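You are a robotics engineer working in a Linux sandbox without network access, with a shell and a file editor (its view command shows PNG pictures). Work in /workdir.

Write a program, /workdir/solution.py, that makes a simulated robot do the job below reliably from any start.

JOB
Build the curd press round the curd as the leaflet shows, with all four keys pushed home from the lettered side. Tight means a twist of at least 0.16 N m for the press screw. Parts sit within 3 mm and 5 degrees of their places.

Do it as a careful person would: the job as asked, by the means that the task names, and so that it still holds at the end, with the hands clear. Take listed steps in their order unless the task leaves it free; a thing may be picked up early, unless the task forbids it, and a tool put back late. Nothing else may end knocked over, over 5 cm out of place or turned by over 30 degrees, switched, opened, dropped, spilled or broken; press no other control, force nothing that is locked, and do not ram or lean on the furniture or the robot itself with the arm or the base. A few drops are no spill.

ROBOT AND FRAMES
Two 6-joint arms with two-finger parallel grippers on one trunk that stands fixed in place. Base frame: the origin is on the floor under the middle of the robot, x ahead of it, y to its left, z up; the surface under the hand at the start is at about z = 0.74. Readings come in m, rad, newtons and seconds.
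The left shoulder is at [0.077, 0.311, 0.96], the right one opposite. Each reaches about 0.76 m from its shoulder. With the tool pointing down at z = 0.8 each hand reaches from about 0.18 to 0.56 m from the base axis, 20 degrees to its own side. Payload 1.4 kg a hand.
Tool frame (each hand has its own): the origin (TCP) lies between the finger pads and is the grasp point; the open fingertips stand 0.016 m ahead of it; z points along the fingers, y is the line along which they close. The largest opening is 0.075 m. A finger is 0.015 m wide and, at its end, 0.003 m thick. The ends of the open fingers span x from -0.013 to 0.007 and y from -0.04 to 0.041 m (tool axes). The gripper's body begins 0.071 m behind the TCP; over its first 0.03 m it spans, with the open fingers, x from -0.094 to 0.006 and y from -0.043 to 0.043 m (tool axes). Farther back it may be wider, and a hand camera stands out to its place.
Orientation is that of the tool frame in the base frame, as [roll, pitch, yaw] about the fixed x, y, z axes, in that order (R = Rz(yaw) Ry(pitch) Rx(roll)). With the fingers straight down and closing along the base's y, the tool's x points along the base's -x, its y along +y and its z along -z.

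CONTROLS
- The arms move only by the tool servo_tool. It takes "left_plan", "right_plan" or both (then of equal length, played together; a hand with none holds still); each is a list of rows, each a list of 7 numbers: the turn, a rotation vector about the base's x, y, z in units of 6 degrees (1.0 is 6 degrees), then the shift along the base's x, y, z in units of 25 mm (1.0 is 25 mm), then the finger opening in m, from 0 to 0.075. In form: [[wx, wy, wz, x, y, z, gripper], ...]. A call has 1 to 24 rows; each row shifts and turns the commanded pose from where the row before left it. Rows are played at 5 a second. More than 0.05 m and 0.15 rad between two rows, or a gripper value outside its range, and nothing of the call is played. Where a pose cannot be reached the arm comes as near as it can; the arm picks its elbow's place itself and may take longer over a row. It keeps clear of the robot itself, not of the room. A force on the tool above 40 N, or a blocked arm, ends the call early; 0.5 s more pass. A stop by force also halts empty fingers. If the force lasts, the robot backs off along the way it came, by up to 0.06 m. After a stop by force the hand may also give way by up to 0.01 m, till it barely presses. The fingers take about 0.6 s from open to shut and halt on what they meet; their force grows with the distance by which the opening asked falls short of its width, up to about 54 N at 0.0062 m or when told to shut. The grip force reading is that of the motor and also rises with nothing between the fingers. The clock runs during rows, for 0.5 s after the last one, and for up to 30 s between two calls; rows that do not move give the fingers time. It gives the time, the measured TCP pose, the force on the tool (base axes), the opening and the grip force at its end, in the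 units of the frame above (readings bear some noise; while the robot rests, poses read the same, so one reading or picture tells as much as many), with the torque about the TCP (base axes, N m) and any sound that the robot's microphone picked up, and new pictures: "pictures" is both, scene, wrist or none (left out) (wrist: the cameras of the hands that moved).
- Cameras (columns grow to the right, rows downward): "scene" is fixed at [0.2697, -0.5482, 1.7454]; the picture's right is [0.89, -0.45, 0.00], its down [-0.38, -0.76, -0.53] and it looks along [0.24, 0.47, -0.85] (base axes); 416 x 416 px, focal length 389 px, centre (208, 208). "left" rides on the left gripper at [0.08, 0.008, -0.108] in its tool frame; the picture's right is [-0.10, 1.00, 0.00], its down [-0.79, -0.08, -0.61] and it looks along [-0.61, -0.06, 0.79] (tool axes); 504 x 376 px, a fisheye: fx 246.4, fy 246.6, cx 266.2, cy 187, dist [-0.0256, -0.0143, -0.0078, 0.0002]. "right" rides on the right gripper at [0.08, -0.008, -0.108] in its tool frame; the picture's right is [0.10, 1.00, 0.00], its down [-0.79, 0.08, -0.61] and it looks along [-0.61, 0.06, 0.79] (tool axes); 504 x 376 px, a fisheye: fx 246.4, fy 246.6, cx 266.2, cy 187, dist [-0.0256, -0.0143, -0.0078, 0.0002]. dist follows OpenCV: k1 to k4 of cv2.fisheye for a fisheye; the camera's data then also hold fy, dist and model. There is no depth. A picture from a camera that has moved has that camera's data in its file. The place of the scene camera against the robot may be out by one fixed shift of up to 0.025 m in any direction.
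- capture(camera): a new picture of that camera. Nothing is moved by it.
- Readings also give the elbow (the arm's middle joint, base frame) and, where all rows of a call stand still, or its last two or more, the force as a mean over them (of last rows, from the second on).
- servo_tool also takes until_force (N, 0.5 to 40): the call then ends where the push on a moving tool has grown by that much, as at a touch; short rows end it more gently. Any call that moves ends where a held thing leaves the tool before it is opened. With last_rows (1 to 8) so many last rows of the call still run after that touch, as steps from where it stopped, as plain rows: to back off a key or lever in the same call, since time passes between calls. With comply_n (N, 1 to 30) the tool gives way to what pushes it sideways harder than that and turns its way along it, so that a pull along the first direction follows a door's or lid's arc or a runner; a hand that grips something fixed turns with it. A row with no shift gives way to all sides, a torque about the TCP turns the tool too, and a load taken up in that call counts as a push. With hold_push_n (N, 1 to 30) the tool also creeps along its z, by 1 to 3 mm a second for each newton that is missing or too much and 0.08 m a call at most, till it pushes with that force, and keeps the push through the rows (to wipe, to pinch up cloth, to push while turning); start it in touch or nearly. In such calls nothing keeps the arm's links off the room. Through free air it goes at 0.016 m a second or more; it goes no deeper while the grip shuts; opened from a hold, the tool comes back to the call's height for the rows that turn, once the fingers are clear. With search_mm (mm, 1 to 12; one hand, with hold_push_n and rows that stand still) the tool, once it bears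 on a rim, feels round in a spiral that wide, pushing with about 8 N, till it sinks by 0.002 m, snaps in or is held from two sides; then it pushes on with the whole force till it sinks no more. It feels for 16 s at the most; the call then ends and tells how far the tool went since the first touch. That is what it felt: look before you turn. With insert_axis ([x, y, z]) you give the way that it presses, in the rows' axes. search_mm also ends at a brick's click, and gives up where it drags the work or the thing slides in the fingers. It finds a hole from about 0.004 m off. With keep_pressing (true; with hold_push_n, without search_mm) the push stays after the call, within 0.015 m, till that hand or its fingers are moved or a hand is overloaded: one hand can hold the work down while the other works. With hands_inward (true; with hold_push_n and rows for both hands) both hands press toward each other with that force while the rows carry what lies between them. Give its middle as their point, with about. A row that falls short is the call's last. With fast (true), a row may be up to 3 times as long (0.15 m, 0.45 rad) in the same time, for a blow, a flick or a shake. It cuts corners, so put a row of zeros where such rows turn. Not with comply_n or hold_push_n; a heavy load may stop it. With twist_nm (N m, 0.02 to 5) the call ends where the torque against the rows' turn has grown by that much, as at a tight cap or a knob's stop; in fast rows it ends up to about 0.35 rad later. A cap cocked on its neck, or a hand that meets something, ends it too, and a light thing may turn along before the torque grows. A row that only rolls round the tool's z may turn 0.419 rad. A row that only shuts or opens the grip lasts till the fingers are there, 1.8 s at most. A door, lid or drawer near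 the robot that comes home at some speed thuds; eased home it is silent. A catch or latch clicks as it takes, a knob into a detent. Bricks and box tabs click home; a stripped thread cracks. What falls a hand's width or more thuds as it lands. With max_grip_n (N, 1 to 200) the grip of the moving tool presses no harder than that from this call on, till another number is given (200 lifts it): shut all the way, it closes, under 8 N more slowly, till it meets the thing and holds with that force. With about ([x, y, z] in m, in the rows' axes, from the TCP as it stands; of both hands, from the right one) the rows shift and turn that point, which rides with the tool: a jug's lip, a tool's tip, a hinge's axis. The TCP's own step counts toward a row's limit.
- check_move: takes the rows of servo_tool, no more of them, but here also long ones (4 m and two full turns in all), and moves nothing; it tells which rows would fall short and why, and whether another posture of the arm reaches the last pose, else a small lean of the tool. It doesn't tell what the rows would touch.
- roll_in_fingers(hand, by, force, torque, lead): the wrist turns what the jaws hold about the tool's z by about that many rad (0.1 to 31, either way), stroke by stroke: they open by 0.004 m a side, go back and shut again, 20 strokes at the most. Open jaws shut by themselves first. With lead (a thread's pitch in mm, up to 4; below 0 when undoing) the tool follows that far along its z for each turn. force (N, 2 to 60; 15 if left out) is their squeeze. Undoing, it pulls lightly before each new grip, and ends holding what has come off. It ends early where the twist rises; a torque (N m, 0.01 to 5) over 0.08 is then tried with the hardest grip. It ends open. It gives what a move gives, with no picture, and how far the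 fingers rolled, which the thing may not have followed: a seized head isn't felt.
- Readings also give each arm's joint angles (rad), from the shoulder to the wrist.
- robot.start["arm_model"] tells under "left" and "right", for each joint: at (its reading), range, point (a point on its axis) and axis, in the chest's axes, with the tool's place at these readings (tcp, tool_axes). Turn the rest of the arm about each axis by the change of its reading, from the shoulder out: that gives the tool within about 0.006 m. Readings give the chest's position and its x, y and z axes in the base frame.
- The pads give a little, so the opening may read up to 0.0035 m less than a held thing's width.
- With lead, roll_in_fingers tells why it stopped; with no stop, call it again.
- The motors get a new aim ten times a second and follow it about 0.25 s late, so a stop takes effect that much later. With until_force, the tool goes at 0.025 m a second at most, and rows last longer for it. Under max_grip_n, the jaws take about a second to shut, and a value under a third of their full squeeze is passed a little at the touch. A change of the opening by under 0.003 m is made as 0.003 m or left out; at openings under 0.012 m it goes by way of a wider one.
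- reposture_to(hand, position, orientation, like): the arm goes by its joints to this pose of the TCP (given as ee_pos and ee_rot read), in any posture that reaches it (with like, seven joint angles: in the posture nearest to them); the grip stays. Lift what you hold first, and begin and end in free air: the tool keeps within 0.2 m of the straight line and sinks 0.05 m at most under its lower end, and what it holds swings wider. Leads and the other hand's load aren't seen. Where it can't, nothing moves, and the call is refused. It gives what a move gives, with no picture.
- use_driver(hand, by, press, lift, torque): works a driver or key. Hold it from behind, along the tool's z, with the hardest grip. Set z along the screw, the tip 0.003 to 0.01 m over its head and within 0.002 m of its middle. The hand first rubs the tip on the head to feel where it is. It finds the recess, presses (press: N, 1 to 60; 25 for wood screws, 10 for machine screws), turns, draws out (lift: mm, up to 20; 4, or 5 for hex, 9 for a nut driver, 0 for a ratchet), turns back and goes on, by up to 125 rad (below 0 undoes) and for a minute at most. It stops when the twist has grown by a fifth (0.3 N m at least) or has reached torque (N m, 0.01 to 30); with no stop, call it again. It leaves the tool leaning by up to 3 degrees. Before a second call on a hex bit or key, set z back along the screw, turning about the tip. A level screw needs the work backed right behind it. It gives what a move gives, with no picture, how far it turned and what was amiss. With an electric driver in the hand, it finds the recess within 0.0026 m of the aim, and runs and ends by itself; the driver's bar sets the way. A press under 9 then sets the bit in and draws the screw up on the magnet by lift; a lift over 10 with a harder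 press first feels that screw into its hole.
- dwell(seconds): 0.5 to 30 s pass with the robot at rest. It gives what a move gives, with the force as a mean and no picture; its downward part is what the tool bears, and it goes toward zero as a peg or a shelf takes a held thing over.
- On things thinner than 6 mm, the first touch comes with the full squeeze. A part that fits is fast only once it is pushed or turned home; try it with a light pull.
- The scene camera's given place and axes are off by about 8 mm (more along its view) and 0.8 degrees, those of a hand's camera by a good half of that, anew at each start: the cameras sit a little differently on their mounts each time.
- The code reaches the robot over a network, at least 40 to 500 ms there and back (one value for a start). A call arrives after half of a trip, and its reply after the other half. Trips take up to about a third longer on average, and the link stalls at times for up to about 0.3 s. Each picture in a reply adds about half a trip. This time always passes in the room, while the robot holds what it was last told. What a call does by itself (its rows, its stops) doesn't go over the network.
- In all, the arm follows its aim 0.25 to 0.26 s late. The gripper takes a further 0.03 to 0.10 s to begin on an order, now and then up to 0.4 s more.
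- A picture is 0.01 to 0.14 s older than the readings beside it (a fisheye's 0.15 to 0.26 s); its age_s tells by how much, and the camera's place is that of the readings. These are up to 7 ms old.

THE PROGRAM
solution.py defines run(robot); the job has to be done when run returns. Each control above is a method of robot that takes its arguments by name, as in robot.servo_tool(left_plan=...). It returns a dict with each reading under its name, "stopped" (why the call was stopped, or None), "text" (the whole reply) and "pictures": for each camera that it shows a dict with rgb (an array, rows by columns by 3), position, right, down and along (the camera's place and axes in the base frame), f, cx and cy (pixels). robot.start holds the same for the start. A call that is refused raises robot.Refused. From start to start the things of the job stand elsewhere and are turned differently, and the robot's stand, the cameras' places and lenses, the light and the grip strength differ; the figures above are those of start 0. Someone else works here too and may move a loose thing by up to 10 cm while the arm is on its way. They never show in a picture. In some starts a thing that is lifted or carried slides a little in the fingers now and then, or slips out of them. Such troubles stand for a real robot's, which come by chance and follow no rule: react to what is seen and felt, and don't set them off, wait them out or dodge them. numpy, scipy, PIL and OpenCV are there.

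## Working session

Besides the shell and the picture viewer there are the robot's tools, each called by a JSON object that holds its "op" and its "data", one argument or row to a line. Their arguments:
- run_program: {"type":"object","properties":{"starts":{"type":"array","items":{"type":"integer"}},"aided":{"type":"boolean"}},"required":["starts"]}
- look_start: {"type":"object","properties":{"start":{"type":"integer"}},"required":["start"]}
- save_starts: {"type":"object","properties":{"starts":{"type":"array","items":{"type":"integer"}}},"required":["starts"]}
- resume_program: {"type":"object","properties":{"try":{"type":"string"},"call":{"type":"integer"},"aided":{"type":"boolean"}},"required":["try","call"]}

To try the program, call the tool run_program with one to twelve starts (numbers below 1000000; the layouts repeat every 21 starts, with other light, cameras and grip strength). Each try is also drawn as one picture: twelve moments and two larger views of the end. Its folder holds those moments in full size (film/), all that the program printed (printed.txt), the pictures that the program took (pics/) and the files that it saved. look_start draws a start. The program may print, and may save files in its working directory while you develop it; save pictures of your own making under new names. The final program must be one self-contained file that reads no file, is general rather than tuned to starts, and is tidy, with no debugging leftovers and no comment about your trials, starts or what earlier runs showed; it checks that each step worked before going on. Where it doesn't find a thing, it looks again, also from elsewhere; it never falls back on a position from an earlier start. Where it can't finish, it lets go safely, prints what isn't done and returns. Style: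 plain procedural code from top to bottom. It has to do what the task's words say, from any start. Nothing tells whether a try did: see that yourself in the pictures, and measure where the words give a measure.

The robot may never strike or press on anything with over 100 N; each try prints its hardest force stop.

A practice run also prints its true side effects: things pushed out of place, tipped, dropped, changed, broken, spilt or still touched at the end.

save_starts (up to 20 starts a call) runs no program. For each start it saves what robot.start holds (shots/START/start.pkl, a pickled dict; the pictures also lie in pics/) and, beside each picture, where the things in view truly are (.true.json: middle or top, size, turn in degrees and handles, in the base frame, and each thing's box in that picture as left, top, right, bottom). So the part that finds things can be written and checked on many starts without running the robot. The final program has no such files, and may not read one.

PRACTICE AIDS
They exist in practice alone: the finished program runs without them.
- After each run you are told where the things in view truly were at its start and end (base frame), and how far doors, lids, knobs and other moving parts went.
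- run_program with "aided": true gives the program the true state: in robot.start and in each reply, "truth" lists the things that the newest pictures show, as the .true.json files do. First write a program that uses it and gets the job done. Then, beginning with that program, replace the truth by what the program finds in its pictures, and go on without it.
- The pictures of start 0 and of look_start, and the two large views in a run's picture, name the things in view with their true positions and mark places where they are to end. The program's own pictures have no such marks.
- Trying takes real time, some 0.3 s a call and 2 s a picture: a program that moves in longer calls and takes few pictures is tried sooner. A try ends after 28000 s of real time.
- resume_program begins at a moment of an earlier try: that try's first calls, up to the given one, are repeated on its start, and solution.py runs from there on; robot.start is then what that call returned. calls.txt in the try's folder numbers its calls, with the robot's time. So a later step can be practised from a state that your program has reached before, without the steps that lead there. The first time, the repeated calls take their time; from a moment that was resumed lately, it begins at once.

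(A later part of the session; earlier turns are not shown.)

```bash
cd /workdir && wc -l src/*.py && cat src/k_skills.py
```

```text
   184 src/a_geom.py
   112 src/b_shapes.py
    64 src/c_parts.py
   230 src/d_vision.py
    25 src/e_hand.py
   220 src/f_state.py
   288 src/g_find.py
   129 src/h_room.py
   260 src/i_grasp.py
   268 src/j_move.py
   319 src/k_skills.py
   105 src/l_screw.py
   153 src/m_job.py
  2357 total


# ---------------------------------------------------------------- taking and putting

TRIES = 10
ENTRIES = 5
GRIP_FORCES = {"curd": 3.5}
SQUASHES = {"curd": 10 * MM}


def way_out(arm, T, width, thing):
    marks = rate_visit(arm, T[None], np.array([width]), obstacles(thing), np.zeros(1))[:, 0]
    return ways_out(T)[marks.argmax()]


def withdraw(arm, thing, T, why):
    """Give up taking a thing, and go back to T; the thing has to be searched for."""
    thing.lost = True
    glide(arm, T)
    raise Trouble(why)


def take(arm, thing, grasp):
    """Close the hand on a thing, looking at it twice on the way."""
    tool, width = grasp.tool[0], grasp.width[0]
    planned = pose_of(thing) @ tool
    way = way_out(arm, planned, width, thing)
    make_way(arm, reachable(arm, planned)[None])
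    start = shifted(planned, 45 * MM * way)
    travel(arm, start, opening_for(width))
    if thing.seat is None:
        loosen(thing, spread([0.3, 0.3, 1], [1, 1, 0.3]))
    for back in (18 * MM, 0):
        if not look(arm, thing) and thing.parent not in (job.base, *job.built):
            withdraw(arm, thing, start, f"the {thing.name} is not where it was")
        if norm(gap(planned, pose_of(thing) @ tool) * [0.05, 0.05, 0.05, 1, 1, 1]) > 12 * MM:
            raise Trouble(f"the {thing.name} lies otherwise than was thought")
        if back:
            glide(arm, shifted(pose_of(thing) @ tool, back * way))
    if land(arm, pose_of(thing) @ tool) > 4 * MM:
        withdraw(arm, thing, start, f"the fingers do not get round the {thing.name}")
    set_fingers(arm, 0, max_grip_n=GRIP_FORCES.get(thing.name, 200))
    if not -SQUASHES.get(thing.name, 4.5 * MM) < arm.width - width < 2.5 * MM:
        set_fingers(arm, opening_for(width))
        withdraw(arm, thing, start, f"the fingers missed the {thing.name}")
    error = gap(np.eye(4), inv(pose_of(arm)) @ pose_of(thing) @ tool)
    attach(thing, arm, nudged(np.eye(4), error * [0, 1, 0, 1, 0, 1]) @ inv(grasp.gripped[0]), np.zeros((6, 6)))
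    loosen(thing, slide_of(thing, [0.7, 2, 0.7], [1.5, 0.4, 1.5]))
    if thing.name == "follower":
        loosen(thing, spread([0, 0, 3], 0, thing.local))
    arm.held, arm.grip_width = thing, width


def lift(arm):
    """Draw the held thing out of its seat or up from where it lies."""
    thing = arm.held
    seat, thing.seat = thing.seat, None
    out = -seat_way(seat) * max(seat.depth - misfit(thing, seat)[0] + 10 * MM, 25 * MM) if seat else 25 * MM * Z
    glide(arm, shifted(pose_of(arm), out))
    inspect(arm, thing, None)


def inspect(arm, thing, seat):
    """Look at a part, and with both cameras if it has to fit a seat on another; whether it showed.

    The squeezed curd has no true outline, so it is not looked for while it is held.
    """
    if arm.held is thing:
        loosen(thing, slide_of(thing, [0.03, 0.4, 0.03], [0.3, 0.02, 0.3]))
    sought = [] if arm.held is thing and thing.name in SQUASHES else [thing]
    if seat is None or seat.on is None:
        return bool(sought and look(arm, thing))
    seen = look(arm, job.base, *job.built, *sought) + look(other_arm(arm), job.base, *job.built, *sought)
    if job.base not in seen:
        lose(job.base, "the base is not where it was")
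    return thing in seen


def station_watcher(arm, seat):
    """Bring the other hand's camera to where it sees the held part go in, from a different side."""
    thing, watcher = arm.held, other_arm(arm)
    inward = (thing.form.points - seat.foot) @ (seat.local[:3, :3].T @ seat.way)
    span = (10 if seat.way[2] else 25) * MM
    off = np.abs(inward - min(0, misfit(thing, seat)[0] - seat.depth) + span)
    rim = thing.form.points[off <= max(span, off.min()) + 1 * MM]
    points = carry(pose_of(thing), rim[::max(1, len(rim) // 24)])
    own, closing = unit(pose_of(arm.camera)[:3, 3] - points.mean(0)), pose_of(arm)[:3, 1]
    home = seat_pose(seat) @ inv(thing.local)
    postures = [arm.q, posture(arm, home), posture(arm, shifted(home, 45 * MM * way_out(arm, home, arm.width, thing)))]
    screens = [part for q in postures if np.isfinite(q).all() for part in arm_solids(arm, q, opening_for(arm.width))]
    watch(watcher, points, lambda ways: (ways @ own) ** 2 + 2 * (1 - np.abs(ways @ closing)) + np.abs(ways[:, 2] - 0.55), screens)


def bear(arm, point, *stages):
    """Move the held part through stages, each a pose for it, a force that it exerts at a point and a number of rows."""
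    point = carry(arm.held.local, point)
    postures, efforts = [arm.q], [arm.command - arm.slack * JOINT_STICKING - arm.q]
    for T, force, rows in stages:
        q = reachable(arm, T @ inv(arm.held.local))
        postures.extend(np.linspace(postures[-1], q, rows + 1)[1:])
        efforts.extend(np.linspace(efforts[-1], give(arm, q, force * np.ones(3), point) + burden(arm, q), rows + 1)[1:])
    drive(arm, np.array(postures), np.array(efforts))


def line_up(arm, seat):
    """Hold the part just before the mouth of its seat."""
    thing = arm.held
    for _ in range(3):
        glide(arm, entry_pose(seat, -5 * MM, 1, 1) @ inv(thing.local))
        if seat.on is None:
            return
        inspect(arm, thing, seat)
        if norm(carry(pose_of(thing), seat.toe) - carry(entry_pose(seat, -5 * MM, 1, 1), seat.toe)) < 3.5 * MM:
            return


def enter(arm, seat):
    """Set the part's toe into the mouth of its seat, shove it into the corner and right it there; whether it stayed in."""
    thing, way, aside = arm.held, seat_way(seat), np.abs(np.sign(seat.aside))
    bear(arm, seat.toe, (entry_pose(seat, min(seat.depth, 4 * MM), 1, 1), 0, 5))
    for shove in seat.shoves:
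        slanted, aside = aside, aside * (shove == 0)
        force, deep = pose_of(seat.on)[:3, :3] @ shove, sunk(thing, seat, seat.toe)
        bear(arm, seat.toe, (entry_pose(seat, deep, aside, slanted), 2 * way + force, 7),
             (entry_pose(seat, min(seat.depth, deep + 4 * MM), aside, slanted), way + 0.45 * force, 4))
        deep = sunk(thing, seat, seat.toe)
        overshoot = (carry(pose_of(thing), seat.toe) - carry(seat_pose(seat), seat.toe)) @ unit(force)
        if deep < (2.5 if aside.any() else 0.8) * MM or overshoot > 7.5 * MM:
            return False
        if not aside.any():
            bear(arm, seat.foot, (entry_pose(seat, deep), 2.5 * way + 0.8 * force, 7), (entry_pose(seat, min(seat.depth, deep + 4 * MM)), 1.5 * way, 5))
    return True


def push(arm, seat):
    """Push the held part along its seat till it is home, wriggling it where it sticks; how deep it has got."""
    thing, way, stalls = arm.held, seat_way(seat), 0
    deep = sunk(thing, seat, seat.foot)
    while deep < seat.depth - 2 * MM and stalls < (3 if deep > 3 * MM else 2):
        ahead = entry_pose(seat, min(seat.depth, deep + (12 if deep > 8 * MM else 7) * MM))
        turns = [pose_of(seat.on)[:3, :3] @ np.roll(seat.way, k) * s * 1.5 * DEG for k in range(3) for s in BOTH if stalls]
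        wriggles = [(pivot(carry(ahead, seat.foot), vector) @ ahead, 1.5 * stalls * way, 3) for vector in turns]
        bear(arm, seat.foot, *wriggles, (ahead, 1.5 * stalls * way, 4))
        deep, before = sunk(thing, seat, seat.foot), deep
        stalls = stalls + 1 if deep < before + 3 * MM else 0
    return deep


def rest_in(arm, seat, deep):
    """Press the held part lightly down, and let the seat take its weight."""
    weight, down = WEIGHTS[arm.held.name] * -Z, seat.way[2] * Z
    bear(arm, seat.foot, (entry_pose(seat, min(seat.depth, deep + 2 * MM)), weight + 1.5 * down, 4),
         (entry_pose(seat, min(seat.depth, deep + 1 * MM)), weight + 0.7 * down, 2))


def is_in(thing, seat):
    """Whether a part is so far in its seat that it stays there when it is let go."""
    short, beside, angle = misfit(thing, seat)
    deep = min(seat.depth - short, 16 * MM)
    return deep >= min(0.55 * seat.depth, 16 * MM) and beside < 2.5 * MM + 0.3 * deep and angle < 8 * DEG


def agreement(thing, T):
    """How well the newest pictures of both hands show a part at T."""
    fits = []
    for arm in job.arms:
        arm.view.pose = pose_of(arm.camera)
        fits.append(fit(arm.view, thing.form, T, firmness(0.7, 0.5), in_the_way(thing, arm.view), (1.5, 1.0, 0.7)))
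    return sum(found.score * found.length for found in fits) / (sum(found.length for found in fits) + 20)


def sits(thing, seat):
    """Whether a part that was let go sits in its seat, as far as the pictures tell."""
    short, beside, angle = misfit(thing, seat)
    if seat.on is None:
        return thing is not job.base or (beside < 15 * MM and angle < 7 * DEG)
    if seat.rest or thing.form is SCREW:
        return is_in(thing, seat)
    if seat.depth - sunk(thing, seat, seat.sole).min() > 1.9 * MM or beside > 2 * MM or angle > 3 * DEG:
        margin = np.interp(abs(short) + beside, [5 * MM, 15 * MM], [-0.02, 0.08])
        if agreement(thing, seat_pose(seat)) < max(0.45, agreement(thing, pose_of(thing)) + margin):
            return False
    attach(thing, seat.on, seat.local, spread(1, 1.2 if thing.name in SQUASHES else 0.5))
    for arm in job.arms:
        observe(arm.view, thing)
    return True


def leave(arm, seat):
    """Count the held part as lying in its seat."""
    thing, arm.held = arm.held, None
    attach(thing, seat.on, inv(pose_of(seat.on)) @ pose_of(thing), spread(1.2, 1 + np.abs(seat.way)))
    if seat.on is None:
        lay(thing, thing.local, 1.5, 1.5)


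def release(arm, seat):
    """Open the hand and draw it back."""
    way = way_out(arm, pose_of(arm), arm.grip_width, arm.held)
    leave(arm, seat)
    set_fingers(arm, opening_for(arm.grip_width))
    glide(arm, shifted(pose_of(arm), 45 * MM * way))


def insert(arm, seat):
    """Work the held part into a seat; after a miss it is drawn back and aimed a little differently."""
    thing = arm.held
    for attempt in range(ENTRIES):
        across = np.roll(seat.way, 1) * np.cos(2.4 * attempt) + np.roll(seat.way, 2) * np.sin(2.4 * attempt)
        aimed = moved_seat(seat, across * max(0, attempt - 1) * 0.7 * MM)
        inside_already = attempt == 0 and engaged(thing, seat)
        if not inside_already:
            line_up(arm, aimed)
        if inside_already or enter(arm, aimed):
            rest_in(arm, aimed, push(arm, aimed))
            if seat.on is None or thing.name in SQUASHES:
                return
            shake(thing, seat)
            inspect(arm, thing, seat)
            if is_in(thing, seat):
                return
        out = max(0, sunk(thing, seat, seat.sole).max()) + 5 * MM
        bear(arm, seat.foot, (shifted(pose_of(thing), -out * seat_way(seat)), 0, 4 + int(out / (5 * MM))))
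        shake(thing, seat)
    thing.awkward = True
    lose(job.base, f"the {thing.name} did not go in")


def shake(thing, seat):
    """Allow for what pushing may have moved: the press, the part that has the seat, and a part in the fingers."""
    loosen(job.base, spread([0, 0, 0.1], [0.3, 0.3, 0]) if seat.way[2] else spread([0, 0, 0.5], [1, 1, 0]))
    if seat.on is not job.base:
        loosen(seat.on, spread(0.4, 0.4))
    if thing.parent in job.arms:
        loosen(thing, slide_of(thing, [0.3, 1.5, 0.3], [0.7, 0.1, 0.7]))


def put(arm, seat):
    """Bring the held part into a seat, let go of it and see that it sits there."""
    thing = arm.held
    if not engaged(thing, seat):
        if thing.seat and engaged(thing, thing.seat):
            lift(arm)
        make_way(arm, reachable(arm, seat_pose(seat) @ inv(thing.local))[None])
        travel(arm, entry_pose(seat, -15 * MM, 1, 1) @ inv(thing.local))
    thing.seat = seat
    if seat.on is not None:
        station_watcher(arm, seat)
    inspect(arm, thing, seat)
    insert(arm, seat)
    release(arm, seat)
    if not inspect(arm, thing, seat) and seat.on is None:
        lose(thing, f"the {thing.name} is not where it was put")
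    if not sits(thing, seat):
        thing.seat = moved_seat(seat, np.zeros(3))
        raise Trouble(f"the {thing.name} has not stayed in its place")


def poke(key):
    """Push a key that is part of the way in right home with shut fingertips, harder each time that it is seen to be short."""
    seat = moved_seat(key.seat, key.seat.way * key.seat.rest)
    arm, T = plan_poke(key, seat)
    hold = inv(T) @ seat_pose(seat)
    make_way(arm, reachable(arm, T)[None])
    travel(arm, shifted(T, -seat_way(seat) * (misfit(key, seat)[0] + 15 * MM)), 0)
    inspect(arm, key, seat)
    for force in (3, 4.5, 6):
        attach(key, arm, hold, np.zeros((6, 6)))
        arm.held, arm.grip_width = key, 0
        try:
            bear(arm, seat.foot, (entry_pose(seat, min(seat.depth, push(arm, seat))), force * seat_way(seat), 6))
        finally:
            leave(arm, seat)
        felt = misfit(key, seat)[0]
        key.local = shifted(seat.local, -seat.way * max(0, felt))
        glide(arm, entry_pose(seat, seat.depth - felt - 15 * MM) @ inv(hold))
        shake(key, seat)
        if not inspect(arm, key, seat) and felt < -9 * MM:
            lose(key, f"the {key.name} is not in its hole")
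        if misfit(key, seat)[0] < 1.2 * MM:
            break
    if not sits(key, seat):
        raise Trouble(f"the {key.name} has not gone home")


def advance(thing, seats):
    """Take a part one move on toward one of its seats; whether it is home."""
    for part in (job.base, thing):
        if part.lost:
            seek(part)
    if thing.seat in seats and thing.seat.rest and thing.parent not in job.arms:
        poke(thing)
        return True
    plan = plan_move(thing, seats)
    if plan.arm.held is None:
        take(plan.arm, thing, plan.grasp)
        if not engaged(thing, plan.seat):
            lift(plan.arm)
            plan = plan_move(thing, seats)
    put(plan.arm, plan.seat)
    return plan.seat in seats and not plan.seat.rest


def persist(failure, step, *arguments):
    """Repeat a step till it tells that it is done."""
    for _ in range(TRIES):
        try:
            if step(*arguments):
                return
        except (Trouble, np.linalg.LinAlgError) as trouble:
            print(f"Trying again: {trouble}")
    raise Trouble(failure)


def install(thing, seats):
    """Get a part into one of its seats, whatever it takes: searching, taking it anew, trying again."""
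    persist(f"the {thing.name} could not be put in its place", advance, thing, seats)
    if thing is not job.base:
        job.built.append(thing)
```

```bash
cd /workdir && cat src/j_move.py src/m_job.py src/l_screw.py
```

```text
# ---------------------------------------------------------------- moving the soft arms

ROW_UNITS = np.repeat([6 * DEG, 25 * MM], 3)
WEIGHTS = {"base": 13.0, "plate": 0.3, "curd": 1.9, "side board": 0.9, "end board": 0.3, "follower": 0.4, "pad": 0.4,
           "upright": 0.7, "long key": 0.1, "beam": 1.4, "short key": 0.1, "screw": 0.8}


def give(arm, q, force, point):
    """How far the joints yield when the tool exerts a force at a point of its own frame."""
    axes, points, T = chain(arm.side, q)
    return (np.cross(axes, carry(T, point)[..., None, :] - points) * force[..., None, :]).sum(-1) / JOINT_STIFFNESS


def burden(arm, q):
    """How far the joints yield to the weight of what the hand holds."""
    if arm.held is None:
        return 0 * q
    return give(arm, q, WEIGHTS[arm.held.name] * Z, carry(arm.held.local, middle_of(arm.held.form)))


def lose(thing, why):
    thing.lost = True
    raise Trouble(why)


def send(arm, commands, **options):
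    """Have the robot play commanded postures, one a row, and see that the hand still has what it held."""
    T = chain(arm.side, np.vstack([arm.command, commands]))[2]
    steps = gap(T[:-1], T[1:])
    parts = np.maximum(norm(steps[:, :3]) / 0.149, norm(steps[:, 3:]) / 0.049).astype(int) + 1
    rows = [[*map(float, step / ROW_UNITS), float(arm.opening)] for step in np.repeat(steps / parts[:, None], parts, 0)]
    for first in range(0, len(rows), 24):
        try:
            reply = job.robot.servo_tool(**{arm.name + "_plan": rows[first:first + 24]}, **options)
        except job.robot.Refused as refusal:
            raise Trouble(f"a move of the {arm.name} arm was refused: {refusal}") from refusal
        if reply["stopped"]:
            break
    arm.command = None if reply["stopped"] else commands[-1]
    take_readings(reply)
    thing = arm.held
    if thing is not None and (arm.width < 0.55 * arm.grip_width - 1 * MM or "left the tool" in (reply["stopped"] or "")):
        arm.held = thing.seat = None
        lay(thing, pose_of(thing))
        lose(thing, f"the {thing.name} slipped out of the fingers")
    if reply["stopped"]:
        raise Trouble(f"the {arm.name} arm was stopped: {reply['stopped']}")


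def drive(arm, postures, efforts, **options):
    """Command postures, the first being the present one, so that the joints get there with the efforts in spite of their sticking."""
    wanted, commands = postures + efforts, []
    arm.slack = np.clip((arm.command - wanted[0]) / JOINT_STICKING, -1, 1)
    for q, step in zip(wanted[1:], np.diff(wanted, axis=0)):
        arm.slack = np.clip(arm.slack + step / 0.0008, -1, 1)
        commands.append(q + arm.slack * JOINT_STICKING)
    send(arm, commands + commands[-1:], **options)


def follow(arm, path, pace=1.0):
    """Go through free air along postures, starting and stopping gently; a part of the miss at the end is put down to the command."""
    T = chain(arm.side, path)[2]
    steps = gap(T[:-1], T[1:])
    along = np.r_[0, np.cumsum(np.maximum(norm(steps[:, :3]) / 0.14, norm(steps[:, 3:]) / 0.042) / pace + 1e-9)]
    marks = np.linspace(0, along[-1], int(along[-1] / 20) + 2)
    for start, end in zip(marks, marks[1:]):
        ramp = np.arange(1, int(end - start) + 4)
        speeds = np.minimum(np.minimum(ramp, ramp[::-1]), 3)
        ticks = start + (end - start) * np.cumsum(speeds) / speeds.sum()
        postures = np.vstack([arm.q, np.column_stack([np.interp(ticks, along, joint) for joint in path.T])])
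        drive(arm, postures, burden(arm, postures))
        miss = norm(tool_at(arm, arm.q)[:3, 3] - tool_at(arm, postures[-1])[:3, 3])
        meant, reached, commanded = chain(arm.side, np.array([postures[-1], arm.q, arm.command]))[2]
        corrected = joints_for(arm.side, nudged(commanded, np.clip(miss / (8 * MM), 0.25, 0.9) * gap(meant, reached)))
        arm.command = corrected if np.isfinite(corrected).all() else arm.q
        if miss > 20 * MM:
            raise Trouble(f"the {arm.name} arm is held up")


def reachable(arm, T):
    q = posture(arm, T)
    if leeway(q).min() < -0.02:
        raise Trouble(f"the {arm.name} arm cannot reach far enough")
    return q


def glide(arm, T, pace=0.35):
    """Take the tool straight to T."""
    reachable(arm, T)
    path = posture(arm, between(pose_of(arm), T, 12))
    follow(arm, path[np.isfinite(path).all(1)], pace)


def land(arm, T):
    """glide, and again while the tool has come to rest too far off; how far off it is in the end."""
    for _ in range(4):
        glide(arm, T)
        miss = norm((pose_of(arm) - T)[:3, 3])
        if miss < 1.8 * MM:
            break
    return miss


def set_fingers(arm, opening, **options):
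    arm.opening = opening
    send(arm, [arm.command], **options)


def rest_pose(arm):
    return frame([0.29, 0.45 * arm.side, 1.0], aim(20 * arm.side, 5))


def go_along(arm, path, opening):
    if path is None:
        raise Trouble(f"the {arm.name} arm finds no free way")
    arm.opening = opening
    follow(arm, path, 1.0 if arm.held is None else 0.75)


def park(arm):
    """Send an arm to its rest; if the other one bars the way, that goes to its own rest first."""
    def way_home(arm):
        return route(arm, reachable(arm, rest_pose(arm)), arm.width)

    other, path = other_arm(arm), way_home(arm)
    if path is None:
        go_along(other, way_home(other), other.opening)
        path = way_home(arm)
    go_along(arm, path, arm.opening)


def make_way(arm, postures):
    """Send the other arm to its rest if it is near where this one is going."""
    other = other_arm(arm)
    if arm_room(arm, postures, WIDE, arm_solids(other, other.q, other.width), load_of(arm), floor=0).min() < 35 * MM:
        park(other)


def travel(arm, T, opening=None):
    """Take the tool to T round all that is in the way."""
    goal, opening = reachable(arm, T), arm.opening if opening is None else opening
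    make_way(arm, goal[None])
    path = route(arm, goal, max(opening, arm.width))
    if path is None:
        park(other_arm(arm))
        path = route(arm, goal, max(opening, arm.width))
    if path is None:
        park(arm)
        path = route(arm, goal, max(opening, arm.width))
    go_along(arm, path, opening)


# ---------------------------------------------------------------- looking

def vantages():
    """Camera poses all round the origin that have it in a part of the picture which the fingers leave free."""
    bearing, height, distance, roll, aside = np.array(list(itertools.product(
        range(0, 360, 20), (22, 35, 48, 62, 78), (0.17, 0.22, 0.29), range(-90, 91, 30), (-30, 0, 30)))).T
    sight = rz(bearing * DEG) @ ry(-(90 + height) * DEG) @ rz(-90 * DEG)
    return frame(-sight[:, :, 2] * distance[:, None], sight @ rz(roll * DEG) @ rx(-18 * DEG) @ ry(aside * DEG))


VANTAGES = vantages()


def best_view(arm, points, slant, screens=()):
    """The cost and the tool pose of the best look at points; slant gives the cost of each direction to look from."""
    cameras = shifted(VANTAGES, points.mean(0))
    tools = cameras @ inv(arm.camera.local)
    q, solids = posture(arm, tools), obstacles()
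    live = leeway(q) > 0.08
    offsets = VANTAGES[live, :3, 3]
    cost = norm(offsets) / 0.15 + slant(unit(offsets)) + 0.12 * norm(q[live] - arm.q) + 2 * np.maximum(0.25 - leeway(q[live]), 0)
    eyes, which = np.unique(cameras[live, :3, 3].round(5), axis=0, return_inverse=True)
    starts, ends, hidden = np.repeat(eyes, len(points), 0), np.tile(points, (len(eyes), 1)), False
    for form, T in solids + list(screens):
        hidden = hidden | hidden_by(form.boxes, carry(inv(T), starts), carry(inv(T), ends), -1 * MM)
    cost += 4 * np.reshape(hidden, (len(eyes), len(points))).mean(1)[which.ravel()]
    order = np.argsort(cost)
    for some in np.split(order, range(60, len(order), 60)):
        free = (arm_room(arm, q[live][some], WIDE, solids) > 19 * MM) & (arm_room(arm, q[live][some], WIDE, screens, floor=0) > 45 * MM)
        if free.any():
            return cost[some[free.argmax()]], tools[live][some[free.argmax()]]
    return np.inf, None


def watch(arm, points, slant, screens):
    """Take an arm's camera to the best look at points that it can get to while the other arm stays where it is."""
    _, T = best_view(arm, points, slant, screens)
    path = None if T is None else route(arm, posture(arm, T), WIDE)
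    if path is not None:
        go_along(arm, path, WIDE)


def look(arm, *things):
    """Take a picture and learn from it where the things are; which of them it showed."""
    age_wobble(other_arm(arm))
    take_view(arm, job.robot.capture(camera=arm.name)["pictures"][arm.name])
    get_bearings(arm.view)
    return [thing for thing in things if is_known(thing) and track(arm.view, thing)]


def slide_of(thing, turns, shifts):
    """The covariance of a held thing's turning about the finger pads and sliding between them."""
    M = lever(thing.local[:3, 3] - PAD_POINT * Z)
    return M @ spread(turns, shifts) @ M.T


def buried(thing, T):
    """Whether a part at T would reach into the part that has its seat."""
    if thing.seat is None or thing.seat.on is None:
        return False
    holder = [(thing.seat.on.form, pose_of(thing.seat.on))]
    there, seated = clearance(carry(np.array([T, seat_pose(thing.seat)]), thing.form.points), 0, holder)
    return there < min(seated, 0) - 2 * MM


def track(view, thing):
    """observe, allowing for the thing having slid in the fingers or been nudged if the picture fits that clearly better."""
    found = sighting(view, thing)
    if (found.score < 0.8 or found.strain > 20) and found.length > 30 and thing not in (*job.trays, *job.built):
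        kept = job.covariance.copy()
        if thing.parent in job.arms:
            loosen(thing, slide_of(thing, [1, 7, 1], [5, 0.7, 5]))
        else:
            loosen(thing, spread(4, 4) if thing.seat and thing.seat.on else spread([1, 1, 5], [6, 6, 1.5]))
        other = sighting(view, thing)
        sound = not buried(thing, other.pose) and (thing is not job.base or (other.score > 0.65 and other.length > 400))
        margin = 0.25 if thing.parent in job.trays else 0.1
        if other.score - 0.004 * other.strain > found.score - 0.004 * found.strain + margin and credible(other) and sound:
            found = other
        else:
            job.covariance = kept
    if credible(found):
        learn(*found.lesson)
    return credible(found)


def lookouts(arm, scatter):
    """Three tool poses from which an arm's camera overlooks its side of the table; with scatter, new ones each time."""
    poses = []
    for usual in ((0.42, 0.15, 1.0, -40, 20), (0.36, 0.33, 0.99, 0, 5), (0.48, 0.35, 0.98, 5, 25)):
        x, y, z, yaw, lean = (usual + scatter * job.chance.uniform(-1, 1, (20, 5)) * (0.03, 0.05, 0.01, 15, 6)).T
        T = frame(np.column_stack([x, y * arm.side, z]), aim(yaw * arm.side, lean))
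        poses.append(T[np.minimum(leeway(posture(arm, T)), 0.1).argmax()])
    return poses


def view_from(arm, T):
    travel(arm, T, WIDE if arm.held is None else None)
    look(arm, *(thing for thing in (*job.trays, job.base) if not thing.lost))
    return keep_view(arm)


def seek(thing):
    """Search for a thing: from above the side of the table where it last was, then from above the other."""
    last = frame([0.42, 0.33 * thing.side, TRAY]) if thing.local is None else pose_of(thing)
    for arm in sorted(job.arms, key=lambda arm: (arm.held is not None, -arm.side * last[1, 3])):
        views = []
        for T in sorted(lookouts(arm, 1), key=lambda T: norm(T[:2, 3] - last[:2, 3])):
            views.append(view_from(arm, T))
            if find(thing, views, side_region(arm, inner=-0.15), 0.55 if len(views) < 3 else 0.37):
                if thing is job.base and thing.local[:3, 0] @ last[:3, 0] < 0:
                    thing.local = thing.local @ frame(R=rz(np.pi))
                return True
    raise Trouble(f"the {thing.name} is nowhere to be seen")


# ---------------------------------------------------------------- the job

HALF_TURNS, QUARTER_TURNS, EIGHTH_TURNS = (rz(np.arange(n) * 2 * np.pi / n) for n in (2, 4, 8))
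KEY_TURNS = [ry(k * np.pi / 2) for k in range(4)]


def begin(robot):
    job.robot, job.covariance, job.nodes, job.things, job.built = robot, np.zeros((0, 0)), [], [], []
    job.chance = np.random.default_rng(0)
    job.arms = [add_arm(name) for name in HANDS]
    job.trays, job.base = [add_thing(name + " tray") for name in HANDS], add_thing("base")
    take_readings(robot.start)
    for arm in job.arms:
        arm.q_seen = arm.q


def overlook():
    """Take three pictures of the table with each hand."""
    for arm in job.arms:
        arm.views = [None] * 3
    for first, turn_ in zip((True, False, False), ((1, 1), (0, 2), (2, 0))):
        for arm, k in zip(job.arms, turn_):
            travel(arm, lookouts(arm, 0)[k], WIDE)
            picture = job.robot.capture(camera=arm.name)["pictures"][arm.name]
            if first:
                find_camera(arm, picture)
            take_view(arm, picture)
            arm.views[k] = keep_view(arm)
    return True


def survey_side(arm, tray, names):
    """Find a tray and the loose parts on its side; if the tray does not show, take other pictures for the next try."""
    middle, over, far = arm.views
    get_bearings(over)
    observe(over, job.base)
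    if not find_tray(arm, tray, [over, middle, far]):
        arm.views = [view_from(arm, T) for T in lookouts(arm, 1)]
        return False
    for name in names:
        find(add_thing(name, arm.side), arm.views, side_region(arm, inner=0.03))
    return True


def survey():
    """Find the base, the trays and the parts; a part that is hidden now is searched for when its turn comes."""
    persist("the table cannot be overlooked", overlook)
    if not find(job.base, [arm.views[0] for arm in job.arms], ((0.33, -0.2), (0.66, 0.2)), count=3):
        persist("the base is nowhere to be seen", seek, job.base)
    for arm, tray, names in zip(job.arms, job.trays, (("curd", "plate", "follower", "pad"), ("beam", "screw"))):
        persist(f"the {tray.name} is nowhere to be seen", survey_side, arm, tray, names)


def find_lettered_side():
    """Look at a long side of the base, and turn what is known of it so that its -y is the side with the keyholes."""
    base, votes, options = job.base, [], []
    if base.lost:
        seek(base)
    for arm, side in itertools.product(job.arms, BOTH):
        T = pose_of(base)
        holes = carry(T, np.array([[x, 66.5 * side, -18.7] for x in (-100, -90, 90, 100)]) * MM)
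        options.append((*best_view(arm, holes, lambda ways: 2.5 - 2.5 * side * ways @ T[:3, 1]), arm))
    for _, T, arm in sorted(options, key=lambda option: option[0]):
        if T is None:
            break
        travel(arm, T, WIDE)
        if not look(arm, base):
            lose(base, "the base is not where it was")
        votes += keyhole_signs(arm.view, base)
        total = sum(vote * weight for vote, weight in votes)
        if abs(total) > max(2.5, 0.6 * sum(weight for _, weight in votes)):
            base.local = base.local @ frame(R=HALF_TURNS[int(total < 0)])
            return True
    raise Trouble("the keyholes of the base do not show")


def base_seats():
    """Places on the bare table between the trays where both arms reach the press, its lettered side to the right."""
    x, y, yaw = np.array(list(itertools.product(range(400, 461, 10), range(-100, 101, 5), (-25, -20, -15, -10, -5)))).T
    cost = np.abs(x - 420) / 40 + np.abs(y) / 100 + np.abs(yaw + 15) / 20
    poses = frame(np.column_stack([x * MM, y * MM, np.full(len(x), TABLE + 45 * MM)]), rz(yaw * DEG))
    rim = carry(poses, BASE.points[BASE.points[:, 2] < -39 * MM][::3])
    for solids, wanted in (([(tray.form, tray.local) for tray in job.trays], 12 * MM), (obstacles(job.base, *job.trays), 30 * MM)):
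        room = clearance(rim + 5 * MM * Z, 0, solids, floor=0)
        cost += np.where(room > 5 * MM, np.maximum(1 - room / wanted, 0), np.inf)
    return [seat_for(job.base, None, poses[k, :3, 3] / MM, poses[k, :3, :3], cost=cost[k]) for k in np.argsort(cost)[:3] if np.isfinite(cost[k])]


def parts(name):
    """The parts of a kind, the nearest first."""
    return sorted((thing for thing in job.things if thing.name == name), key=lambda thing: np.inf if thing.local is None else pose_of(thing)[0, 3])


def seats_for(thing, on, place, turns, *entry, **more):
    return [seat_for(thing, on, place, R, *entry, **more) for R in turns]


def fit_part(thing, *seat, **more):
    install(thing, seats_for(thing, *seat, **more))


def build():
    """The steps of the leaflet; of each pair, the far one goes in first."""
    base = job.base
    (plate,), (curd,), (follower,), (pad,), (beam,), (screw,) = map(parts, ("plate", "curd", "follower", "pad", "beam", "screw"))
    side_boards, end_boards, uprights, long_keys, short_keys = map(parts, ("side board", "end board", "upright", "long key", "short key"))
    persist("the lettered side of the base is not known", find_lettered_side)
    install(base, base_seats())
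    fit_part(plate, base, (0, 0, -3), HALF_TURNS, -Z, 3, (3, -2.5, 0), (2.8, 4, 0), [(2.6, 2.6, 0)])
    fit_part(curd, base, (0, 0, 8), HALF_TURNS)
    for board, side, R in zip(side_boards, BOTH, HALF_TURNS):
        fit_part(board, base, (0, 37.4 * side, -12), [R], -Z, 12, (4, 3 * side, 0), (3.5, 4.5, 0), [(0, 3, 0), (3.5, 0, 0)])
    for board, end in zip(end_boards, (1, -1)):
        fit_part(board, base, (50 * end, 0, 0), HALF_TURNS, -Z, 62, (2.5 * end, -2.5, 0), (10, 5, 0), [(3, 0, 0), (0, 0.8, 0)])
    fit_part(follower, base, (0, 0, 48), HALF_TURNS, -Z, 14, (3, -3, 0), (3.3, 4.9, 0), [(2.8, 2.8, 0)])
    fit_part(pad, follower, (0, 0, 23), QUARTER_TURNS, -Z, 8, (2.5 * np.sign(follower.local[0, 0]), 0, 0), (9, 0, 0), [(2.8, 0, 0)])
    mortises = [seats_for(uprights[0], base, (100 * end, 0, -32), HALF_TURNS, -Z, 32, (3 * end, 3, 0), (7, 7, 0), [(3, 3, 0)]) for end in (1, -1)]
    uprights[0].stopovers = mortises[1]
    for upright, seats in zip(uprights, mortises):
        install(upright, seats)
    for key, end in zip(long_keys, (1, -1)):
        fit_part(key, base, (100 * end, -65, -18.7), KEY_TURNS, Y, 88, rest=42)
    fit_part(beam, base, (0, 0, 100.5), HALF_TURNS, -Z, 46)
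    for key, upright in zip(short_keys, uprights):
        flip = HALF_TURNS[int(upright.local[0, 0] < 0)].round()
        fit_part(key, upright, flip @ [0, -20, 159.5], [flip @ R for R in KEY_TURNS], flip @ Y, 31, rest=7)
    fit_part(screw, beam, (0, 0, 3), EIGHTH_TURNS, -Z, 19, (2 * np.sign(beam.local[0, 0]), 0, 0), (8, 0, 0), [(2.5, 0, 0)])
    persist("the screw does not become tight", tighten, screw)


def stand_clear(arm):
    """Put down what the hand still holds, and draw the arm back to its rest."""
    if arm.held is not None:
        put(arm, plan_move(arm.held, []).seat)
    park(arm)
    return True


def run(robot):
    begin(robot)
    try:
        survey()
        build()
    except (Trouble, np.linalg.LinAlgError) as trouble:
        left_over = [thing.name for thing in job.things if thing.name in GRASPS and thing not in (job.base, *job.built)]
        print(f"The press is not finished: {trouble}. Not in place: {', '.join(left_over) or 'nothing'}. The screw is not tightened.")
    for arm in job.arms:
        try:
            persist(f"The {arm.name} hand is not clear.", stand_clear, arm)
        except Trouble as trouble:
            print(trouble)


# ---------------------------------------------------------------- turning the screw

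HANDLE = 58 * MM * Z
PITCH = 2 * MM
FORK = 18 * MM
PLAY = 18 * DEG
TIGHT = 0.45
STROKES = 24


def fork_pose(screw, R):
    return frame(carry(pose_of(screw), HANDLE), R) @ frame(-PAD_POINT * Z)


def over_pad(screw):
    """How far the screw's tip is above the place of the pad's top."""
    return (inv(pose_of(job.base)) @ pose_of(screw))[2, 3] - 91 * MM


def plan_strokes(screw):
    """The arm, and its tool's orientation at the start of a stroke, that leave most room to roll half a turn round the handle."""
    options, solids = [], obstacles(screw)
    for arm, lean, swing in itertools.product(job.arms, range(10, 36, 5), (-20, 0, 20)):
        outward = pose_of(screw)[:3, 3] - pose_of(arm.parent)[:3, 3]
        R = aim(np.arctan2(outward[1], outward[0]) / DEG + swing, lean) @ rz(np.arange(-140, 141, 10) * DEG)
        q = posture(arm, np.array([shifted(fork_pose(screw, R), height * Z) for height in (10 * MM, -over_pad(screw) - 5 * MM)]))
        free = leeway(q).min(0)
        marks = np.full(len(R), -np.inf)
        marks[free > 0.02] = np.minimum(free[free > 0.02] / 0.15, 1) + np.minimum(arm_room(arm, q[1, free > 0.02], WIDE, solids) / (5 * MM), 1)
        options += [(marks[k:k + 21].min() - lean / 30, arm, R[k]) for k in range(len(R) - 20)]
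    mark, arm, R = max(options, key=lambda option: option[0])
    if not np.isfinite(mark):
        raise Trouble("no hand can turn the screw")
    return arm, R


def handle_roll(screw, R):
    """The roll from R, within half a turn, at which the fingers lie along the screw's handle."""
    along = R.T @ pose_of(screw)[:3, 0]
    return wrap(np.arctan2(along[1], along[0]) - 80 * DEG, np.pi) + 80 * DEG


def roll_of(arm, R):
    """How far the tool is rolled from R."""
    return wrap(yaw_of(R.T @ pose_of(arm)[:3, :3]) - np.pi / 2) + np.pi / 2


def roll_path(arm, screw, R, end):
    start = roll_of(arm, R)
    angles = np.linspace(start, end, int(abs(end - start) / 0.145) + 2)[1:]
    return np.vstack([arm.q, reachable(arm, fork_pose(screw, R @ rz(angles)))])


def roll(arm, screw, R, end):
    """Roll the fingers, which lie loosely round the handle; a stop, as when they come off it, leaves them as they are."""
    postures = roll_path(arm, screw, R, end)
    try:
        drive(arm, postures, 0 * postures, twist_nm=0.7 * TIGHT)
    except Trouble:
        arm.opening = arm.width


def stroke(arm, screw, R):
    """Turn the screw as far as the wrist goes, in shorter steps as it nears the pad and bears on it; whether it has become tight."""
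    start, firm = roll_of(arm, R), 0
    step, limit = 2 * np.pi if over_pad(screw) > 2.5 * MM else 15 * DEG, np.pi + PLAY
    try:
        set_fingers(arm, FORK)
        for _ in range(40):
            roll(arm, screw, R, min(roll_of(arm, R) + step, limit))
            firm = firm + 1 if arm.twist > TIGHT else 0
            step, limit = (5 * DEG, np.pi + PLAY + 12 * DEG) if arm.twist > 0.4 * TIGHT else (15 * DEG, np.pi + PLAY)
            if firm == 2 or roll_of(arm, R) > limit - 4 * DEG:
                break
        turned = max(roll_of(arm, R) - PLAY - start, 0)
        screw.local = screw.local @ frame(-turned / (2 * np.pi) * PITCH * Z, rz(-turned))
        loosen(screw, spread([0.3, 0.3, 8], [0.2, 0.2, 0.5]))
        roll(arm, screw, R, roll_of(arm, R) - PLAY)
    finally:
        set_fingers(arm, WIDE)
    return firm == 2


def tighten(screw):
    """Turn the screw down, half a turn at a time, till it bears on the pad and is tight; the other hand's camera watches."""
    arm, R = plan_strokes(screw)
    T = fork_pose(screw, R @ rz(handle_roll(screw, R)))
    make_way(arm, reachable(arm, T)[None])
    travel(arm, shifted(T, 35 * MM * Z), 40 * MM)
    screens = [part for q in posture(arm, fork_pose(screw, R @ rz(np.arange(0, 3.6, 0.5)))) for part in arm_solids(arm, q, WIDE)]
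    watch(other_arm(arm), carry(pose_of(screw), SCREW.points[::20]), lambda ways: 2 * np.abs(ways[:, 2] - 0.3), screens)
    inspect(arm, screw, screw.seat)
    land(arm, fork_pose(screw, R @ rz(handle_roll(screw, R))))
    for _ in range(STROKES):
        tight = stroke(arm, screw, R) and over_pad(screw) < 3 * MM
        if tight or over_pad(screw) < -8 * MM:
            break
        follow(arm, roll_path(arm, screw, R, 0))
        inspect(arm, screw, screw.seat)
        if abs(handle_roll(screw, R)) > 8 * DEG:
            follow(arm, roll_path(arm, screw, R, handle_roll(screw, R)))
    glide(arm, shifted(pose_of(arm), 30 * MM * Z))
    return tight
```

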